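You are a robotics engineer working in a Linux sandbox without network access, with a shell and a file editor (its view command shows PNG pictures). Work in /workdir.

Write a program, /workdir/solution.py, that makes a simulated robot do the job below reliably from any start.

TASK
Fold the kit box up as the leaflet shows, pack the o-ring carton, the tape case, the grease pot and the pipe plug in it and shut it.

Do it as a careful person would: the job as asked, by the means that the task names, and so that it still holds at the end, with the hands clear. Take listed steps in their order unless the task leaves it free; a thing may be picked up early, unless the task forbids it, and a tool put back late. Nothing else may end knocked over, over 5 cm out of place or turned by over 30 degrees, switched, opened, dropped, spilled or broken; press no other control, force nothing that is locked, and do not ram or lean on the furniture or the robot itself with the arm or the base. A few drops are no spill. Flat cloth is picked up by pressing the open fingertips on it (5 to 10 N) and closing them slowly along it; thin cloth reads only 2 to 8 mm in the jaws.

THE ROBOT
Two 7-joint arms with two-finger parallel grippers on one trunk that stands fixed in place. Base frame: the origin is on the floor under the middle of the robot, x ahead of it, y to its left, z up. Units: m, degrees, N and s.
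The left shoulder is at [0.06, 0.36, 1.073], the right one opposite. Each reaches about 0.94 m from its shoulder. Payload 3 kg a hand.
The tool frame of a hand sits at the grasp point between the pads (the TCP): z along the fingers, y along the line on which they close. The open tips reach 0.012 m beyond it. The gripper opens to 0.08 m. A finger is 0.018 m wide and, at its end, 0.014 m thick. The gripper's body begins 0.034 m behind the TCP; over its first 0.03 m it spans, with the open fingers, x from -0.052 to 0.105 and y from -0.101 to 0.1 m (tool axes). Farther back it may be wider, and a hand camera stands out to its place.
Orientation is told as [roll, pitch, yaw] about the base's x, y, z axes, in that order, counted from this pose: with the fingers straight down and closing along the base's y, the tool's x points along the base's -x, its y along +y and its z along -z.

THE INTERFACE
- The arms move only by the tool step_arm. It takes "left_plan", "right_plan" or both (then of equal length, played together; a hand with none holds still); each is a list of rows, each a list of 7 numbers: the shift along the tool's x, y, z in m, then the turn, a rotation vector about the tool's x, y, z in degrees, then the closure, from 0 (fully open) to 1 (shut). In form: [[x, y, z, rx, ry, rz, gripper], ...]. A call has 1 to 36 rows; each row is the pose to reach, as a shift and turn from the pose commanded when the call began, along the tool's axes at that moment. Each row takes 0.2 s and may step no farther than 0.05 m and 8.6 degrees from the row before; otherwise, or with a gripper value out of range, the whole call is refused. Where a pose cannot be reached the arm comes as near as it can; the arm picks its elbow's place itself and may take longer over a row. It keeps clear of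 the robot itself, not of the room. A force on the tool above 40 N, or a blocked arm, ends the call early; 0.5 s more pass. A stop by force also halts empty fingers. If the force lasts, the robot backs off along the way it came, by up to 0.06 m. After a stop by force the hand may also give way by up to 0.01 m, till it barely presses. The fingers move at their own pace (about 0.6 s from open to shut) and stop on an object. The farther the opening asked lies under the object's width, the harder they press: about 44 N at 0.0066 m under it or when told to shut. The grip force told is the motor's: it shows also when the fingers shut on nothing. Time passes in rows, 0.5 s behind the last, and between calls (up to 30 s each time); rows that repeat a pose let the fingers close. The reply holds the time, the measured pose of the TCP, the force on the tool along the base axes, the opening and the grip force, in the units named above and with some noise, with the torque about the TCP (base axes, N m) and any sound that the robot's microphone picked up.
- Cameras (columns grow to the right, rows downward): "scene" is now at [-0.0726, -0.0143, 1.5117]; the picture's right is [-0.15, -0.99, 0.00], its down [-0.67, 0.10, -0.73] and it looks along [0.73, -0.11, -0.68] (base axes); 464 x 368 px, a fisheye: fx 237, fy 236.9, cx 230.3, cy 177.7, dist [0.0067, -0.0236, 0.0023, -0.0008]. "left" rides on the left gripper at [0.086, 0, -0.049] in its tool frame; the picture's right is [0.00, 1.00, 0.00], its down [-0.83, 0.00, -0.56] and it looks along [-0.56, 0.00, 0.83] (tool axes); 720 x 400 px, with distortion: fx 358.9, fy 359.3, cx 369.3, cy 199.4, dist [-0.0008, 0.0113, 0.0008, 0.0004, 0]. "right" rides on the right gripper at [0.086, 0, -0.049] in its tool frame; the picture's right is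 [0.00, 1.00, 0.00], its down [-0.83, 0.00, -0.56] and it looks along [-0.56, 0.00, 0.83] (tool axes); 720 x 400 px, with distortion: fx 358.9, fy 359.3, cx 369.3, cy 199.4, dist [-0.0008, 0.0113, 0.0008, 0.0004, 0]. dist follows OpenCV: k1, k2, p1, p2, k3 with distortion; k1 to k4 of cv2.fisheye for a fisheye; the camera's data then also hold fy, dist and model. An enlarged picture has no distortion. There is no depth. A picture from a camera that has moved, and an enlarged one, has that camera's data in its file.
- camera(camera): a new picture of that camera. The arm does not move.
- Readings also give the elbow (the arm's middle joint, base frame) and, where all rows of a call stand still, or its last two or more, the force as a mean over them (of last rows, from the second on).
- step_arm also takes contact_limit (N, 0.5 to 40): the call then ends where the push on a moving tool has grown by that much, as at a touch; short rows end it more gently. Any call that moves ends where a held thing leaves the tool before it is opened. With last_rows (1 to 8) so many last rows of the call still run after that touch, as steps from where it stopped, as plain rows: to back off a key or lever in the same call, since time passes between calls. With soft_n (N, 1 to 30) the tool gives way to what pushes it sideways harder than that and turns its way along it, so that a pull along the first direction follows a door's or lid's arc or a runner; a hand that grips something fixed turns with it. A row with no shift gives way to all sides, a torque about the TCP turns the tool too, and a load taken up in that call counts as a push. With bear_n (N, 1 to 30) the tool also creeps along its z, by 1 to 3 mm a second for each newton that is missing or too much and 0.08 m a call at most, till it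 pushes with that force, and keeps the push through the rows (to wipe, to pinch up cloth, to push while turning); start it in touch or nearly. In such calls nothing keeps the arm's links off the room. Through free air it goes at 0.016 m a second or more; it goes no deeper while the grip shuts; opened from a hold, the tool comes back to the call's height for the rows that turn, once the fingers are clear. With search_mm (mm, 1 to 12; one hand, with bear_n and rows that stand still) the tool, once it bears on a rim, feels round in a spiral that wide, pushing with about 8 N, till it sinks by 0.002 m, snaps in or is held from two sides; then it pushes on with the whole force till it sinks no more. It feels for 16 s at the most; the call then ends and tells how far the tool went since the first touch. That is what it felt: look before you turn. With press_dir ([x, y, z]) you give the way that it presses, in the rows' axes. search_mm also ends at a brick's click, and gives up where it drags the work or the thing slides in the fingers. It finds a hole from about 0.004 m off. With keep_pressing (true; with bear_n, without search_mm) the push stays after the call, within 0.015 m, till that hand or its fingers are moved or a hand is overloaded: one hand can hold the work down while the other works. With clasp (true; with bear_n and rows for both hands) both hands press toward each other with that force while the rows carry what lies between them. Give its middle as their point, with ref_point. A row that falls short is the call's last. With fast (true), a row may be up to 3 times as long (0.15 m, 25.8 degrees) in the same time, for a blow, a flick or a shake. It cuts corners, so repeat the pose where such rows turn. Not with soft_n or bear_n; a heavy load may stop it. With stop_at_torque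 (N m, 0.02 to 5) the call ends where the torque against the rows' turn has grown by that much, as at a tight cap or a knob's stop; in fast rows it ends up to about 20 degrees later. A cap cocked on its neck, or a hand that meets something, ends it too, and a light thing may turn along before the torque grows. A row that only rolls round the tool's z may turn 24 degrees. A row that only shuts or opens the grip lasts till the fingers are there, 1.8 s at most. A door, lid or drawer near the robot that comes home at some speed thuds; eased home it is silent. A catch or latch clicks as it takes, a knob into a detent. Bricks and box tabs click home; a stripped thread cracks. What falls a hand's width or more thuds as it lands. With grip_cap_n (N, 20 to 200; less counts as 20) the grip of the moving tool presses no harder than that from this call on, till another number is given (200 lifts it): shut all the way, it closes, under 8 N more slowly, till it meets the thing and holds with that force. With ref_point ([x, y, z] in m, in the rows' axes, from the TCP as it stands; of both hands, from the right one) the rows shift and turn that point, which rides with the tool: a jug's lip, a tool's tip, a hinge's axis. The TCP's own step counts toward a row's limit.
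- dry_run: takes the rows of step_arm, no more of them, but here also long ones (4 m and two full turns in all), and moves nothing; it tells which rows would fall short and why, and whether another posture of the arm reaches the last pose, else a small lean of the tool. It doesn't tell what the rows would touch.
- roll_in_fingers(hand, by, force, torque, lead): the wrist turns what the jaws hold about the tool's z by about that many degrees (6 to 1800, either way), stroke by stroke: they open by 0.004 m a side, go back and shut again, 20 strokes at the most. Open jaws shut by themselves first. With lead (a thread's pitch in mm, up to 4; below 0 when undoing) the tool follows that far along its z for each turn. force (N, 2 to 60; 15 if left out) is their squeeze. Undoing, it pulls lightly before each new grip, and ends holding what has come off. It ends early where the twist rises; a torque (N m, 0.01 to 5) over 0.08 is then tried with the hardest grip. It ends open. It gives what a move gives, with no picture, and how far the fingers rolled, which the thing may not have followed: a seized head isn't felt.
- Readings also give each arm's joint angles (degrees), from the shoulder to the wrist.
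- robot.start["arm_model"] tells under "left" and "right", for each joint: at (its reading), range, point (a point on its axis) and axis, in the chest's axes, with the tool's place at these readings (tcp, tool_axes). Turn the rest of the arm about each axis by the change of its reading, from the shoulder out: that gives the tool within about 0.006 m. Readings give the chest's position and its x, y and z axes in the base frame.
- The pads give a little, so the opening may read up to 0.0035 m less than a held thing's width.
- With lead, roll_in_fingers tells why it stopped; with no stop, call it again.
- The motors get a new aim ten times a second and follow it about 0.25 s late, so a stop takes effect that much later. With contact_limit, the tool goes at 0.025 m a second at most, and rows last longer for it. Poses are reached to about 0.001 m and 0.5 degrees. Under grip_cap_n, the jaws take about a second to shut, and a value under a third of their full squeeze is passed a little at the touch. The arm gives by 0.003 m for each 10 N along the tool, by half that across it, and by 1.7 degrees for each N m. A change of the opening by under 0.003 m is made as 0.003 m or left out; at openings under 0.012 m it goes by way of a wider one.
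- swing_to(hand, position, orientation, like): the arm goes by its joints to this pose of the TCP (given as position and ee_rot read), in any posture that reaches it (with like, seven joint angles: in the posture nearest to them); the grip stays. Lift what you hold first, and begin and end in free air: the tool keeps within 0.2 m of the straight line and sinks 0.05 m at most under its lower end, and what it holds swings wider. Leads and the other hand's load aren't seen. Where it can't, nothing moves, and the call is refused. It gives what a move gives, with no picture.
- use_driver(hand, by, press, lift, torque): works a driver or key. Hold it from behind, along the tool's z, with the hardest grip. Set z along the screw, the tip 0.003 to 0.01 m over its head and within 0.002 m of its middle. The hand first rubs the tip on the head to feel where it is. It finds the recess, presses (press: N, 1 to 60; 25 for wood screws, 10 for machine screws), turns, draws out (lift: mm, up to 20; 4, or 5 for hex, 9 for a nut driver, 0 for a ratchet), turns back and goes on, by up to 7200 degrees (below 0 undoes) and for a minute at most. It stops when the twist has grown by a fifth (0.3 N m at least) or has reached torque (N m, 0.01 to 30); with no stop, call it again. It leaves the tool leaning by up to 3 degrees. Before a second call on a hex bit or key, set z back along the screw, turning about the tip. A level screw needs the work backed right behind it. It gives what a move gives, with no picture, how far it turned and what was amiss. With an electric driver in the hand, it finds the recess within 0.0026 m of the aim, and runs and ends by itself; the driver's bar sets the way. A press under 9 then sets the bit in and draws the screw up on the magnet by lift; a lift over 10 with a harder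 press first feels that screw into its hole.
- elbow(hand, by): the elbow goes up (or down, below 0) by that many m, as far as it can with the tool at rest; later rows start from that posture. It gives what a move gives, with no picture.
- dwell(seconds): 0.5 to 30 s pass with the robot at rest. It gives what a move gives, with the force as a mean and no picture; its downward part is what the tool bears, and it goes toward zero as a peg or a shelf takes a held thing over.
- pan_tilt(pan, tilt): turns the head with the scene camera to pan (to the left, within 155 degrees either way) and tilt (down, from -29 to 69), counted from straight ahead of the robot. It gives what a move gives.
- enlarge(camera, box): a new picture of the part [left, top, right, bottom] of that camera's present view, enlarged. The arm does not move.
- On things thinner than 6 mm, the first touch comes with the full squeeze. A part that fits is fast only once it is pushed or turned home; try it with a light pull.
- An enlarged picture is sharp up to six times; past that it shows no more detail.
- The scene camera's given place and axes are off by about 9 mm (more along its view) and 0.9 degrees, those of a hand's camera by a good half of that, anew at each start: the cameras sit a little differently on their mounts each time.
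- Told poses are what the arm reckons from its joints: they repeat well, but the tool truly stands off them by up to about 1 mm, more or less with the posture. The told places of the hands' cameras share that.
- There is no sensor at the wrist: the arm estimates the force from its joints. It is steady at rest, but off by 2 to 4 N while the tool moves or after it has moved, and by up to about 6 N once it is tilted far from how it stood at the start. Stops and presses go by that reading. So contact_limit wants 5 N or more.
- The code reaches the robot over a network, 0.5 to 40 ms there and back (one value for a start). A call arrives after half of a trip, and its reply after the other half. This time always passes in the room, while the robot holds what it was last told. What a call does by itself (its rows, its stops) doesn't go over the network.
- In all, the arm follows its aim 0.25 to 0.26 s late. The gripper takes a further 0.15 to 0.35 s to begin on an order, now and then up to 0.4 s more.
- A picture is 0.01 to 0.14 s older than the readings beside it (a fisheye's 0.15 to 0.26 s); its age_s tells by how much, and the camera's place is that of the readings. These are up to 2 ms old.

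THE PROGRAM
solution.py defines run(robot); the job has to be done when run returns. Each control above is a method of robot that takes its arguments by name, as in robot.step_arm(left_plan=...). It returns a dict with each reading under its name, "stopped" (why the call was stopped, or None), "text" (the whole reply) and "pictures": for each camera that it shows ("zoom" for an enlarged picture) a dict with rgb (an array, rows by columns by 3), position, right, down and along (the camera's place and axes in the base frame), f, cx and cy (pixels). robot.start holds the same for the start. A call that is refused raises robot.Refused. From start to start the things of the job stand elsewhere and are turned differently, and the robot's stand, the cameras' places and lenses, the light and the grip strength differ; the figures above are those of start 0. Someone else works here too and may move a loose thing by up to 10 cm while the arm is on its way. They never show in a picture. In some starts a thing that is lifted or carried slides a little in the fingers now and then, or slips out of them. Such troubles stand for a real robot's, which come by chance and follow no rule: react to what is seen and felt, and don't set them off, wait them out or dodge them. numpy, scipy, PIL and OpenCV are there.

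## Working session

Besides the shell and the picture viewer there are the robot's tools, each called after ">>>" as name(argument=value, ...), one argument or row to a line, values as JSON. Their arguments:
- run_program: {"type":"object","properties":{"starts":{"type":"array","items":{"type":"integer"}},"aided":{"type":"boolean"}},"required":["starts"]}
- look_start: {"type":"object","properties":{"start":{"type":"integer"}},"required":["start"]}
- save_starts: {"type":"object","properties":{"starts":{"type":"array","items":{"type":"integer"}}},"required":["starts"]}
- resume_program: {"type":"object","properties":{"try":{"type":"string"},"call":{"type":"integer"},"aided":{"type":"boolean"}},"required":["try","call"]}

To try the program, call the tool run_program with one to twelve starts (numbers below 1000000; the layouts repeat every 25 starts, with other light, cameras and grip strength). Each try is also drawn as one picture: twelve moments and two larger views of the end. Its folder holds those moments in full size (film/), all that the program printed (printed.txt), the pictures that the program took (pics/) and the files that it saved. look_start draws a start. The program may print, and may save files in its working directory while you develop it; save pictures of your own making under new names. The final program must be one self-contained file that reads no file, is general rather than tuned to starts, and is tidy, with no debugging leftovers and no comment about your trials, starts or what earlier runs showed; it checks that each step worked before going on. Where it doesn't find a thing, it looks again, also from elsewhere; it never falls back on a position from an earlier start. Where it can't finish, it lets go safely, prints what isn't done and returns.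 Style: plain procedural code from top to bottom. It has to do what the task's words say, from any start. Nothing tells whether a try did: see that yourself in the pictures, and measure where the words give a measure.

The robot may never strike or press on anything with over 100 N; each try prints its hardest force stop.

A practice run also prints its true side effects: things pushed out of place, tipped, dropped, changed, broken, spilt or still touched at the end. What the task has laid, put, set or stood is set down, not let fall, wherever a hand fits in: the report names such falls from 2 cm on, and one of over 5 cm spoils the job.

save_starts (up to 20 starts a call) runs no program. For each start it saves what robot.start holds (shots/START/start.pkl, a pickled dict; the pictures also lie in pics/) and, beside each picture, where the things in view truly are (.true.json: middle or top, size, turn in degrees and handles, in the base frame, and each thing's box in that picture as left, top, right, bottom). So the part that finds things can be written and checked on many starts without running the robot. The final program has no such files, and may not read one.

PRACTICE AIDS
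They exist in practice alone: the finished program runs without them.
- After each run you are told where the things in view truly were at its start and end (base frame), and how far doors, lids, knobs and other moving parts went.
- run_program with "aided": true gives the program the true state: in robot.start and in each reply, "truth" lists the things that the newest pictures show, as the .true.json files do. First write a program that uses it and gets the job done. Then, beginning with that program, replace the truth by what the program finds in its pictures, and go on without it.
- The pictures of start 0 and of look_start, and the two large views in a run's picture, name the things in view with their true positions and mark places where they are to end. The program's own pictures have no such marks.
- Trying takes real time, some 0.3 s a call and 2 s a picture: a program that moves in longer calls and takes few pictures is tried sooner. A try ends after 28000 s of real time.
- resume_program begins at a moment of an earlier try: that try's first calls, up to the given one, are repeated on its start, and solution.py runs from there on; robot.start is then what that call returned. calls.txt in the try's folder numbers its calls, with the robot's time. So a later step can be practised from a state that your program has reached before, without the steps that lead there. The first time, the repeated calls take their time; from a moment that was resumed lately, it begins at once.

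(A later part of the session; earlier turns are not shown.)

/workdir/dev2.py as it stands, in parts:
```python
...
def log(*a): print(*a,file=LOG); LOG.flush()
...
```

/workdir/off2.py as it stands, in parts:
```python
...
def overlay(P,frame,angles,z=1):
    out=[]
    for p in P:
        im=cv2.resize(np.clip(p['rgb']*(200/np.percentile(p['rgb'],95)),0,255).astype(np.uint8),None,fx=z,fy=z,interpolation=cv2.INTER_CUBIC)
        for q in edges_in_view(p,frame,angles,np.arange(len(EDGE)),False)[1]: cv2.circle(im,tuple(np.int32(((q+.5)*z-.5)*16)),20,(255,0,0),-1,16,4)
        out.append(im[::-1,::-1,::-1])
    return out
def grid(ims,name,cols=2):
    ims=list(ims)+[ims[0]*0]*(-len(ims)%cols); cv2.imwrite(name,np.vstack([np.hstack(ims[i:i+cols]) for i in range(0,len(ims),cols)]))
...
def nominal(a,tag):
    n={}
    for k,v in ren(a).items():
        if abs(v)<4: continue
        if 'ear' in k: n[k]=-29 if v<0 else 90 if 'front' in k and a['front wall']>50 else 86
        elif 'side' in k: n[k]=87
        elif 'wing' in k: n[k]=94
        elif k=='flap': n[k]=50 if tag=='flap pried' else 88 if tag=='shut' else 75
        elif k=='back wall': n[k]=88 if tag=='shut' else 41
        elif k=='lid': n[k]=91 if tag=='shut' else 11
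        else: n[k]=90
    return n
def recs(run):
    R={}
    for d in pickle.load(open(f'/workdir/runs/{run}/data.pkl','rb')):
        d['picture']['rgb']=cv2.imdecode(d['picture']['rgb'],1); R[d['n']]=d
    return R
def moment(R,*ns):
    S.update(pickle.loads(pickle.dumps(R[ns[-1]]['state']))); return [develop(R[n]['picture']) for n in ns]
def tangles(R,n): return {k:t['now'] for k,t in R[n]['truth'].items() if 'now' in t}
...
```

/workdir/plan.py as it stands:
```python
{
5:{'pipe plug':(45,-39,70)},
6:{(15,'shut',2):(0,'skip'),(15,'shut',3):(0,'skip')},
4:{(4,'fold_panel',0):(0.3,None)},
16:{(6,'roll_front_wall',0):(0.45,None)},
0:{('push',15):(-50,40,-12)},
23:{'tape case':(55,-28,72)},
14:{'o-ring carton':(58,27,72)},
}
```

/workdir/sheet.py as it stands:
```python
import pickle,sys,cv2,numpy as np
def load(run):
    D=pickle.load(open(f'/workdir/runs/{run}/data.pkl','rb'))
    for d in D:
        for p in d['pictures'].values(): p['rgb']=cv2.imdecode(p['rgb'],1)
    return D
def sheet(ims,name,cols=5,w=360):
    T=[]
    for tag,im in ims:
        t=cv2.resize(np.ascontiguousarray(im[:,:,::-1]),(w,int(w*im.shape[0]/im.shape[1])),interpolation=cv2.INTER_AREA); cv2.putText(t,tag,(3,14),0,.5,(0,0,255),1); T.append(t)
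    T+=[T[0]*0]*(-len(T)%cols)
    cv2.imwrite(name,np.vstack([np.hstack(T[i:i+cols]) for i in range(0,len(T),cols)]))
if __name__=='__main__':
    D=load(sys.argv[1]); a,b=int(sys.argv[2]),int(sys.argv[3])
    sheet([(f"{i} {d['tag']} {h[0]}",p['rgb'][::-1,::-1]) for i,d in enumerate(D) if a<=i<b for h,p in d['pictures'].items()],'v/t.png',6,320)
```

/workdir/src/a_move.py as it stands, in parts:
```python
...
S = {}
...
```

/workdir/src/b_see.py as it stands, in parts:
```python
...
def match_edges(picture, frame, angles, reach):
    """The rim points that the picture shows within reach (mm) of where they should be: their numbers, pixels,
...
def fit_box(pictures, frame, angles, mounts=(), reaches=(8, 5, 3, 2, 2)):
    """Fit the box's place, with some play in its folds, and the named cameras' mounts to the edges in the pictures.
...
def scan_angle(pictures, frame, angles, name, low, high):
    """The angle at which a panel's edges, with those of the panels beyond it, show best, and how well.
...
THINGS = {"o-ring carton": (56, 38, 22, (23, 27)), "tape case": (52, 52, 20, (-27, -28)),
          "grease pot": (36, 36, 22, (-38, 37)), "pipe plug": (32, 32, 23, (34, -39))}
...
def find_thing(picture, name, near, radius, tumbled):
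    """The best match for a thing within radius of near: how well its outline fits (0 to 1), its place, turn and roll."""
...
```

```bash
cd /workdir && f(){ sed -E 's/ q\[[^]]*\]//g' | cut -c1-${1:-170}; }; grep -E "TROUBLE|STOP.*limit|REFUSED|reach" runs/063_*/log.txt | sed 's/runs.063_start//; s/.log.txt//' | cut -c1-130; sed -n '/^== 15/,$p' runs/063_start331/log.txt | f | tail -6; for d in runs/063_*; do echo "${d#runs/063_start}: $(for k in 6 10 15; do sed -n "/^== $k /,/^== $((k+1)) /p" $d/log.txt | grep -E 'look@' | sed -E 's/.*sup //; s/ err.*//' | tail -n 1 | tr '\n' ';'; done) minsup $(grep look@ $d/log.txt | sed -E 's/.*sup ([0-9.]+).*/\1/' | sort -n | head -4 | tr '\n' ' ')"; done
```

```text
305:== 2 @11 slide it into reach
305:   STOP stopped in row 10 (right hand): the force on the tool passed its limit at 40 N (the readings are from after the stop);
305:TROUBLE 58 a move ended early
305:TROUBLE 166 the pipe plug slipped out of the fingers
309:== 2 @11 slide it into reach
309:   STOP stopped in row 10 (right hand): the force on the tool passed its limit at 40 N (the readings are from after the stop);
309:TROUBLE 57 a move ended early
309:TROUBLE 137 the box is not seen where it was
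316:== 2 @11 slide it into reach
316:TROUBLE 55 injected
316:   STOP stopped in row 18 (left hand): the force on the tool passed its limit at 40 N (the readings are from after the stop); 
316:TROUBLE 62 a move ended early
320:== 2 @11 slide it into reach
320:TROUBLE 108 the box is not seen where it was
320:TROUBLE 149 the grease pot is not in the fingers
323:== 2 @11 slide it into reach
323:TROUBLE 123 the tape case slipped out of the fingers
323:TROUBLE 136 the fingers do not get round the tape case
323:TROUBLE 149 the fingers do not get round the tape case
325:== 2 @11 slide it into reach
325:TROUBLE 160 the box has moved
331:== 2 @11 slide it into reach
339:== 2 @11 slide it into reach
339:TROUBLE 110 the o-ring carton slipped out of the fingers
339:TROUBLE 153 the grease pot is not in the box
345:== 2 @11 slide it into reach
349:== 2 @11 slide it into reach
354:== 2 @11 slide it into reach
354:TROUBLE 29 injected
359:== 2 @11 slide it into reach
FAULT (15, 'shut', 2) 0 skip
FAULT (15, 'shut', 3) 0 skip
#153 t=364 L[-170 -0.0 130] F[-1 0 -1] g79.8 R[131 0.2 100] F[-0 -1 -0] g80.0 | BW=48 lid=36 box[0.4 2.9 -0.0]
   look@155 moved [0.8 2.9 0.2] sup 0.53 BW=60(0.1) lid=76(0.0) err [0.3 -0.3 0.2] home 12
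   look@155 moved [0.8 2.9 0.2] sup 0.53 BW=60(0.1) lid=76(0.0) err [0.3 -0.3 0.2] home 12
real 824
305: 0.77 FW=90(0.1);0.69 BW=40(0.1) lid=4(0.1);0.74 BW=88(0.3) lid=92(0.2); minsup 0.38 0.41 0.52 0.53 
309: 0.72 FW=90(0.2);0.59 BW=40(0.1) lid=10(0.1);0.71 BW=88(0.3) lid=92(0.3); minsup 0.34 0.37 0.40 0.46 
316: 0.76 FW=90(0.1);0.68 BW=44(0.1) lid=26(0.1);0.80 BW=90(0.3) lid=90(0.2); minsup 0.14 0.26 0.44 0.48 
320: 0.72 FW=90(0.2);0.60 BW=44(0.1) lid=20(0.0);0.79 BW=88(0.3) lid=92(0.3); minsup 0.34 0.46 0.48 0.53 
323: 0.78 FW=90(0.1);0.71 BW=44(0.1) lid=8(0.1);0.77 BW=88(0.2) lid=92(0.2); minsup 0.44 0.48 0.49 0.51 
325: 0.70 FW=90(0.1);0.72 BW=40(0.1) lid=2(0.1);0.77 BW=88(0.3) lid=92(0.3); minsup 0.04 0.04 0.45 0.49 
331: 0.71 FW=90(0.2);0.70 BW=40(0.1) lid=10(0.1);0.53 BW=60(0.1) lid=76(0.0); minsup 0.45 0.48 0.50 0.50 
339: 0.74 FW=90(0.2);0.66 BW=42(0.1) lid=12(0.1);0.75 BW=88(0.3) lid=92(0.2); minsup 0.43 0.47 0.58 0.62 
345: 0.69 FW=90(0.1);0.68 BW=40(0.1) lid=8(0.1);0.64 BW=88(0.3) lid=92(0.3); minsup 0.43 0.44 0.44 0.47 
349: 0.72 FW=90(0.1);0.73 BW=40(0.1) lid=10(0.0);0.75 BW=90(0.2) lid=90(0.2); minsup 0.43 0.43 0.49 0.54 
354: 0.73 FW=90(0.2);0.70 BW=40(0.1) lid=8(0.1);0.73 BW=88(0.3) lid=92(0.2); minsup 0.36 0.41 0.42 0.51 
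359: 0.74 FW=90(0.1);0.63 BW=44(0.1) lid=22(0.1);0.81 BW=88(0.2) lid=92(0.3); minsup 0.37 0.38 0.47 0.48 
```

```bash
cd /workdir && f(){ sed -E 's/ q\[[^]]*\]//g' | cut -c1-${1:-160}; }; for s in 305:58 309:57 316:62; do echo "-- $s"; grep -B7 "TROUBLE ${s#*:} " runs/063_start${s%:*}/log.txt | f | grep -v STOP| tail -6; done; for s in 309:137 320:108 320:149 339:153; do echo "-- $s"; grep -B4 "TROUBLE ${s#*:} " runs/063_start${s%:*}/log.txt | f; done
```

```text
-- 305:58
#55 t=143 R[70 -44 8.4] F[-1 0 3] g36.3 | FW=90 IW=57 LFE=92 LS=91 RFE=91 WT=98 box[2.2 -0.2 0.4]
#56 t=148 L[-149 70 100] F[1 -1 -0] g80.0 R[73 -45 9.8] F[-1 0 -1] g23.0 | FW=89 IW=74 LFE=90 RFE=90 WT=88 box[6.5 1.0 0.4]
#57 t=153 R[73 -45 10.2] F[1 3 3] g9.2 | IW=108 LS=88 WT=73 box[-1.3 0.6 -0.6]
#58 t=156 R[73 -44 6.5] F[-1 1 -0] g9.2 | IW=98 WT=82 box[-0.6 1.3 0.4]
   ! heard: click, click
TROUBLE 58 a move ended early
-- 309:57
   look@54 moved [0.8 1.0 0.6] sup 0.40 FW=92(0.1) err [0.6 2.1 0.4] home 10
#55 t=146 R[70 -45 9.3] F[-1 1 2] g36.4 | FW=90 IW=57 LFE=92 LS=91 RFE=91 WT=98 box[2.5 -0.2 0.2]
#56 t=151 L[-150 69 100] F[-1 -1 -1] g80.1 R[72 -45 9.4] F[-1 1 2] g9.2 | IW=107 LFE=90 LS=88 RFE=90 WT=73 box[-0.3 -0.2 0.2]
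#57 t=154 R[73 -44 6.3] F[1 0 2] g9.5 | IW=99 WT=82 box[-0.3 1.2 0.2]
   ! heard: click, click
TROUBLE 57 a move ended early
-- 316:62
#56 t=147 L[-35 86 100] F[-2 2 -0] g16.8 R[65 -46 101] F[-0 0 -1] g49.8 | FW=49 IW=2 LFE=87 RFE=85 RS=86 WT=38 box[-77 2.8 -3.3]
#57 t=151 L[-200 0.4 210] F[-0 3 2] g80.0 R[71 -0.6 210] F[-0 -0 1] g79.8 |  box[-77 2.8 -3.3]
   look@61 moved [-11.2 -3.3 -4.1] sup 0.14 FW=94(-0.0) err [45 -49 -0.8] home 15
   look@61 moved [-77 2.8 -3.6] sup 0.64 FW=40(0.5) err [0.1 -0.0 -0.3] home 76
#62 t=158 L[-171 -4.7 3.2] F[-3 3 1] g80.0 R[148 5.7 210] F[0 0 0] g79.8 |  box[21.1 -1.4 0.3]
TROUBLE 62 a move ended early
-- 309:137
#133 t=339 R[367 51 13.2] F[0 1 0] g73.9 |  box[1.1 -2.0 -0.1]
#134 t=343 R[367 51 13.3] F[1 1 1] g51.2 |  box[1.1 -2.0 -0.1]
#135 t=345 R[136 -28.4 81] F[0 1 -1] g51.2 |  box[1.1 -2.0 -0.1]
   look@137 moved [-0.3 0.0 0.2] sup 0.34 err [0.5 2.4 0.3] home 8
TROUBLE 137 the box is not seen where it was
-- 320:108
#104 t=285 R[248 56 12.0] F[-2 0 2] g60.0 |  box[-1.0 -1.5 0.3]
#105 t=289 R[248 56 12.1] F[-2 1 2] g37.0 |  box[-1.0 -1.5 0.3]
#106 t=291 R[129 26.2 73] F[-2 1 0] g37.0 |  box[-1.0 -1.5 0.3]
   look@108 moved [-0.2 -1.1 0.8] sup 0.34 err [0.8 -0.3 0.6] home 6
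TROUBLE 108 the box is not seen where it was
-- 320:149
   grip [765 -249 11.0 181 -0.0 -0.0 58] (36, 36) lean 0 stretch 631 hind 0
#147 t=353 R[233 -26.2 35] F[1 0 3] g58.1 |  box[-1.3 0.7 0.3]
#148 t=354 R[233 -25.5 12.0] F[1 1 5] g58.1 |  box[-1.3 0.7 0.3]
#149 t=359 R[233 -25.5 11.7] F[1 1 4] g0.0 |  box[-1.3 0.7 0.3]
TROUBLE 149 the grease pot is not in the fingers
-- 339:153
#150 t=350 R[-9.4 -35 148] F[-0 -1 1] g79.6 |  box[0.2 0.7 0.4]
   thing@151 grease pot 0.56 [-77 47] 0 r0 err [-8.4 12.6] z21 tilt85
#152 t=351 R[-9.7 34 148] F[-1 -1 2] g79.6 |  box[0.2 0.7 0.4]
   thing@153 grease pot 0.53 [-77 47] 0 r0 err [-8.8 12.4] z21 tilt85
TROUBLE 153 the grease pot is not in the box
```

```bash
cd /workdir && cat > t9.py <<'E'
from off2 import *
import multiprocessing as mp,re
def one(run):
    R=recs(run); out=[]
    L=[l for l in open(f'runs/{run}/log.txt').read().split('== 15 @')[-1].split('\n') if 'look@' in l and 'lid=' in l]
    if '== 15 @' not in open(f'runs/{run}/log.txt').read() or not L: return None
    n=int(re.search(r'look@(\d+)',L[0])[1]); P=moment(R,n-1,n); ta=tangles(R,n)
    fr,sh_=fit_box(P,S['frame'],S['angles']); A=dict(S['angles'])
    b=scan_angle(P,fr,A,'back wall',30,100); l=scan_angle(P,fr,A,'lid',0,100)
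    op=fit_box(P,fr,{**A,'back wall':52,'lid':42,'flap':68})[1]
    seen=[round(find_thing(P[1],k,fr[:2],100,False)[0],2) for k in THINGS]
    return f"{run[1:].replace('_start','_')} true {ta['back wall']:.0f} {ta['lid']:.0f} sup {sh_:.2f} open {op:.2f} BW {b[0]} {b[1]:.2f} lid {l[0]} {l[1]:.2f} {seen}"
runs=[r.split('/')[1] for a in sys.argv[1:] for r in sorted(glob.glob('runs/'+a+'*'))]
with mp.Pool(2) as pool: print(*[o for o in pool.map(one,runs) if o],sep='\n')
E
python3 t9.py 063 059 057_start3 ; cat > t10.py <<'E'
from off2 import *
ims=[]
for run,n in (('063_start309',137),('063_start320',108)):
    R=recs(run); P=moment(R,n-1,n); fr,s=fit_box(P,S['frame'],S['angles']); print(s,[round(fit_box([p],S['frame'],S['angles'])[1],2) for p in P],[match_edges(p,fr,S['angles'],2)[4] for p in P],{k:round(v) for k,v in tangles(R,n).items() if k in('lid','back wall','flap')})
    ims+=overlay(P,fr,S['angles'])
grid(ims,'v/t.png')
E
python3 t10.py
```

```text
63_305 true 87 92 sup 0.71 open 0.44 BW 88 0.31 lid 92 0.21 [0, 0, 0, 0.15]
63_309 true 87 92 sup 0.71 open 0.45 BW 88 0.28 lid 94 0.21 [0, 0, 0, 0.18]
63_316 true 87 93 sup 0.74 open 0.45 BW 90 0.27 lid 94 0.18 [0, 0, 0, 0]
63_320 true 87 92 sup 0.71 open 0.46 BW 88 0.33 lid 92 0.26 [0, 0, 0, 0.15]
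63_323 true 87 90 sup 0.75 open 0.44 BW 88 0.25 lid 90 0.16 [0, 0, 0, 0.1]
63_325 true 87 92 sup 0.70 open 0.48 BW 88 0.33 lid 92 0.23 [0, 0, 0, 0.14]
63_331 true 48 36 sup 0.53 open 0.68 BW 60 0.14 lid 76 0.03 [0, 0, 0, 0.19]
63_339 true 87 92 sup 0.71 open 0.44 BW 88 0.34 lid 94 0.18 [0, 0, 0, 0.18]
63_345 true 87 92 sup 0.65 open 0.46 BW 88 0.27 lid 94 0.17 [0, 0, 0, 0.17]
63_349 true 87 92 sup 0.84 open 0.50 BW 90 0.24 lid 94 0.20 [0, 0, 0, 0.19]
63_354 true 87 92 sup 0.73 open 0.41 BW 88 0.33 lid 92 0.22 [0, 0, 0, 0.15]
63_359 true 87 93 sup 0.75 open 0.43 BW 88 0.25 lid 94 0.20 [0, 0, 0, 0.17]
59_104 true 87 92 sup 0.62 open 0.44 BW 88 0.30 lid 92 0.26 [0, 0, 0, 0.18]
59_106 true 87 93 sup 0.71 open 0.46 BW 88 0.27 lid 94 0.27 [0, 0, 0, 0.16]
59_107 true 87 92 sup 0.70 open 0.42 BW 88 0.31 lid 94 0.20 [0, 0, 0, 0.21]
59_108 true 87 92 sup 0.70 open 0.45 BW 88 0.27 lid 94 0.20 [0, 0, 0, 0.2]
59_109 true 39 9 sup 0.02 open 0.18 BW 30 -0.03 lid 64 -0.01 [0.56, 0, 0, 0.22]
59_112 true 87 92 sup 0.75 open 0.53 BW 88 0.34 lid 92 0.25 [0, 0, 0, 0.17]
59_114 true 59 52 sup 0.02 open 0.02 BW 30 -0.03 lid 6 -0.00 [0, 0, 0, 0.18]
57_33 true 87 92 sup 0.72 open 0.47 BW 88 0.26 lid 94 0.21 [0, 0, 0, 0.19]
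57_35 true 87 92 sup 0.57 open 0.40 BW 88 0.31 lid 94 0.18 [0, 0, 0, 0.18]
0.3383838383838384 [np.float64(0.34), np.float64(0.5)] [99, 95] {'back wall': 40, 'lid': 10, 'flap': 67}
0.33516483516483514 [np.float64(0.27), np.float64(0.49)] [96, 76] {'back wall': 41, 'lid': 11, 'flap': 67}
```

View /workdir/v/t.png

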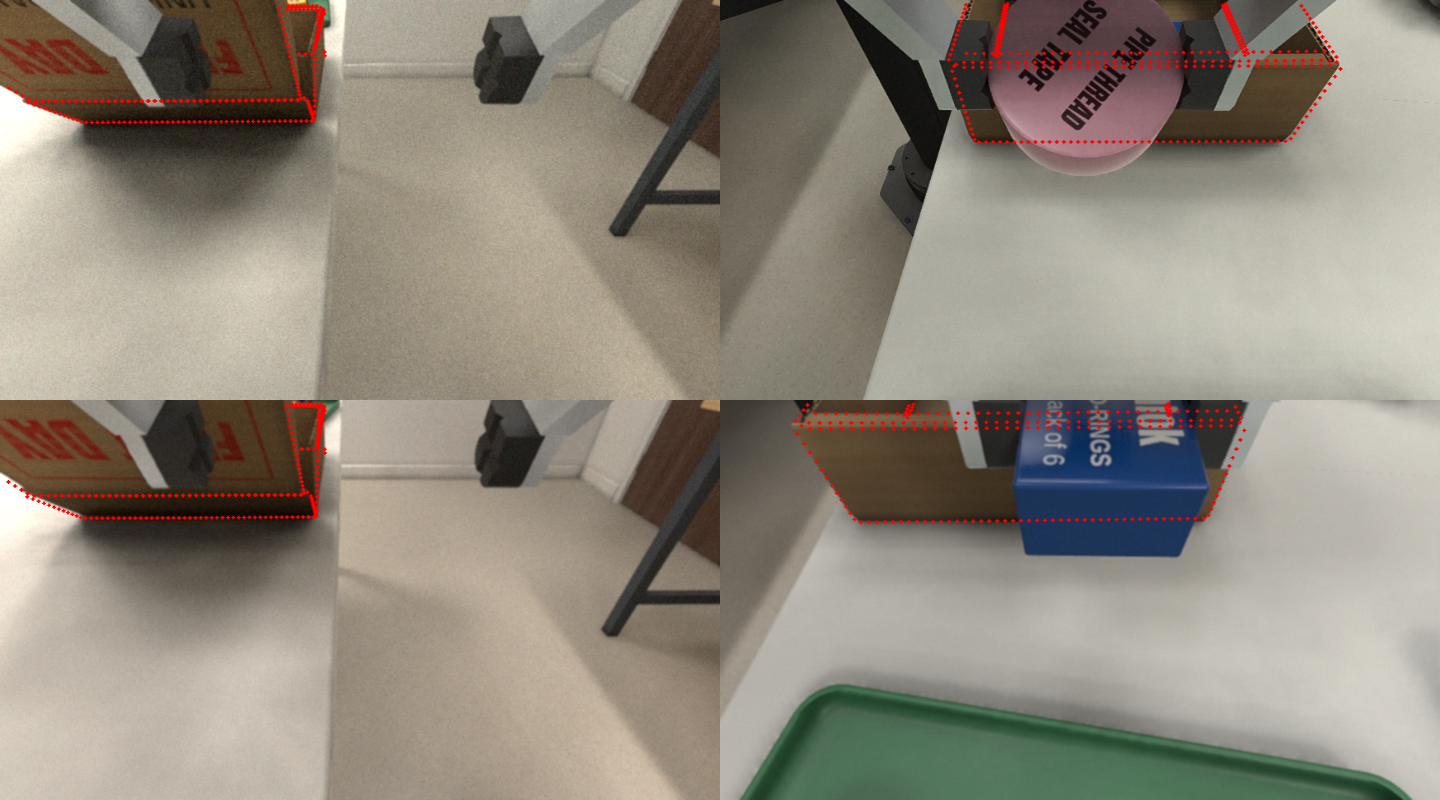

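```bash
cd /workdir && ls && wc -l src/*.py && cp -r src keep/src_063 && cat mk3.sh mk4.sh
```

```text
__pycache__
canon.py
clash.py
core.py
dbg.py
dev.py
dev2.py
e1.py
e2.py
fake.py
fake2.py
fold.py
geo.py
keep
kin.py
last.sh
lay.py
lg.sh
lib0.py
logs.sh
maps.py
mk.sh
mk2.sh
mk3.sh
mk4.sh
off.py
off2.py
pics
plan.py
runs
see.py
sheet.py
shots
solution.py
src
start0
steps.py
t.py
t1.py
t10.py
t2.py
t5.py
t6.py
t7.py
t8.py
t9.py
v
vt.py
x1.py
x2.py
x2b.py
  185 src/a_move.py
  478 src/b_see.py
  860 src/c_job.py
 1523 total
#!/bin/bash
# mk3.sh final | dev [extra.py|-] [stop] [run step]
python3 - "$@" <<'PY'
import sys,json,glob
a=sys.argv[1:]; src=''.join(open(f).read() for f in sorted(glob.glob('/workdir/src/*.py')))
if a[0]=='dev':
    res=None
    if len(a)>4:
        res=[d for d in map(json.loads,open(f'runs/{a[3]}/states.txt')) if d['k']==int(a[4])][0]; print('resume at call',res['n'])
    src+=f'\nRESUME={res!r}\nSTOP={int(a[2]) if len(a)>2 else 99}\n'+open('dev2.py').read()+(open(a[1]).read() if len(a)>1 and a[1]!='-' else '')
open('/workdir/solution.py','w').write(src)
PY
python3 -m py_compile /workdir/solution.py
#!/bin/bash
# mk4.sh [stop] [run step]: dev build with the faults of plan.py
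python3 -c "open('x2b.py','w').write(open('x2.py').read().replace('__PLAN__',open('plan.py').read()))"; ./mk3.sh dev x2b.py "${@:-99}"
```

```bash
cd /workdir && cat src/a_move.py
```

```text
"""Fold the kit box, pack the four things in it and shut it.

Lengths are in mm and angles in degrees. Moves are planned in the box's frame: the origin lies on the table under
the middle of its floor, u points to the front wall, v to the left of that and w up. The panels on the side of
positive v are called right. A pose of a hand is [u, v, w, yaw, lean along u, lean along v, opening].
"""
from types import SimpleNamespace

import cv2
import numpy as np
from scipy.ndimage import map_coordinates
from scipy.spatial.transform import Rotation

TABLE = 760.0
HANDS = ("left", "right")
RIGHT_SHOULDER = np.array([60.0, -360.0, 1073.0])
USUAL_JOINTS = {"left": [13, -12, 21, 145, 6, 46, -14], "right": [7, 22, 23, 104, -10, 56, -104]}
DOWN = np.diag([-1.0, 1.0, -1.0])
S = {}


class Trouble(Exception):
    """A step did not work."""


def need(condition, complaint):
    if not condition:
        raise Trouble(complaint)


# ---------------------------------------------------------------- moving the hands

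def sin(a):
    return np.sin(np.radians(a))


def cos(a):
    return np.cos(np.radians(a))


def turned(xy, a):
    return np.asarray(xy, float) @ np.array([[cos(a), sin(a)], [-sin(a), cos(a)]])


def call(name, **arguments):
    try:
        reply = getattr(S["robot"], name)(**arguments)
    except S["robot"].Refused as refusal:
        raise Trouble(f"{name} was refused: {refusal}")
    if "t" in reply:
        S["reply"] = reply
        S["clicks"] += reply["text"].count("click")
    return reply


def pose(uv, w, yaw, lean=(0, 0), gap=80):
    """Place of the fingertips, turn about the upright, lean of the hand's body and opening."""
    return np.array([uv[0], uv[1], w, yaw, lean[0], lean[1], gap], float)


def to_base(p):
    x, y, a = S["frame"]
    return pose(turned(p[:2], a) + (x, y), p[2], p[3] + a, turned(p[4:6], a), p[6])


def to_frame(p):
    x, y, a = S["frame"]
    return pose(turned(p[:2] - (x, y), -a), p[2], p[3] - a, turned(p[4:6], -a), p[6])


def tool(p):
    """TCP (m) and tool axes of a pose in the base frame."""
    lean = Rotation.from_rotvec([-p[5], p[4], 0], degrees=True)
    axes = (lean * Rotation.from_euler("z", p[3], degrees=True)).as_matrix() @ DOWN
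    return (p[:3] + (0, 0, TABLE) - 12 * axes[:, 2]) / 1000, axes


def measured(hand, near_yaw=0):
    """A hand's pose in the base frame, by the last readings."""
    reply = S["reply"]
    turn = Rotation.from_euler("xyz", reply[hand + "_ee_rot"], degrees=True)
    up = turn.apply([0, 0, 1])
    lean = up[:2] * np.degrees(np.arccos(min(up[2], 1))) / max(np.hypot(*up[:2]), 1e-9)
    flat = Rotation.from_rotvec([lean[1], -lean[0], 0], degrees=True) * turn
    yaw = near_yaw + (flat.as_euler("zyx", degrees=True)[0] - near_yaw + 180) % 360 - 180
    tip = np.array(reply[hand + "_position"]) * 1000 - 12 * up
    return pose(tip, tip[2] - TABLE, yaw, lean, opening(hand))


def opening(hand):
    return S["reply"][hand + "_grip_width"] * 1000


def at(hand):
    """The last pose planned for a hand."""
    return to_frame((S["queue"][hand] or [S["aim"][hand]])[-1])


def to(hand, goal, step=40, turn=8.3):
    """Plan a straight move in rows of at most step mm and turn degrees."""
    start = at(hand)
    way = goal - start
    rows = int(np.ceil(max(np.linalg.norm(way[:3]) / step, np.linalg.norm(way[3:6]) / turn, 1) - 1e-6))
    for k in range(1, rows + 1):
        S["queue"][hand].append(to_base(np.append((start + way * k / rows)[:6], goal[6])))


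def shift(hand, uv=(0, 0), w=None, gap=None, step=40):
    p = at(hand)
    p[:2] += uv
    p[2] = p[2] if w is None else w
    p[6] = p[6] if gap is None else gap
    to(hand, p, step)


def stay(hand, rows=1):
    S["queue"][hand] += [to_base(at(hand))] * rows


def sync():
    """Let the hand with fewer planned rows wait for the other."""
    rows = max(len(q) for q in S["queue"].values())
    for hand in HANDS:
        stay(hand, rows - len(S["queue"][hand]))


def over(hand, goal, height=85):
    """Plan to go up and across to a place above the goal."""
    if at(hand)[2] < height - 1:
        shift(hand, w=height, step=35)
    above = goal.copy()
    above[2] = max(height, goal[2])
    to(hand, above, 45)


def press(hand, goal, newton):
    """Plan to come down on flat card and bear on it."""
    touch = 3 + 9 * sin(np.hypot(*goal[4:6]))
    for w, step in ((touch + 12, 35), (touch + 4, 8), (touch - newton / 2.6, 2.6)):
        to(hand, pose(goal, w, goal[3], goal[4:6], goal[6]), step)


def plan_rows(hand, poses):
    origin, axes = tool(S["aim"][hand])
    rows = []
    for p in poses:
        tcp, goal = tool(p)
        turn = Rotation.from_matrix(axes.T @ goal).as_rotvec(degrees=True)
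        rows.append([float(x) for x in (*axes.T @ (tcp - origin), *turn, np.clip(1 - p[6] / 80, 0, 1))])
    return rows


def play(**options):
    """Run the planned rows; tells whether they all ran."""
    hands = [hand for hand in HANDS if S["queue"][hand]]
    sync()
    queue, S["queue"] = S["queue"], {hand: [] for hand in HANDS}
    while queue["left"]:
        n = min(36, len(queue["left"]))
        while max(abs(p[3] - S["aim"][hand][3]) for hand in hands for p in queue[hand][:n]) > 160:
            n -= 1
        reply = call("step_arm", **{hand + "_plan": plan_rows(hand, queue[hand][:n]) for hand in hands}, **options)
        for hand in hands:
            S["aim"][hand] = queue[hand][n - 1]
        if reply["stopped"] or "out of reach" in reply["text"]:
            for hand in HANDS:
                S["aim"][hand] = np.append(measured(hand, S["aim"][hand][3])[:6], S["aim"][hand][6])
            return False
        queue = {hand: rows[n:] for hand, rows in queue.items()}
    return True


def go(**options):
    need(play(**options), "a move ended early")


def usual_posture(hand):
    """Raise an arm's elbow, and swing the arm back into its usual posture if it has wandered far from that."""
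    reply = call("elbow", hand=hand, by=0.3)
    if max(abs(np.subtract(reply[hand + "_joint angles"], USUAL_JOINTS[hand]))) > 60:
        call("swing_to", hand=hand, position=reply[hand + "_position"], orientation=reply[hand + "_ee_rot"],
             like=USUAL_JOINTS[hand])
        S["aim"][hand] = np.append(measured(hand, S["aim"][hand][3])[:6], S["aim"][hand][6])
```

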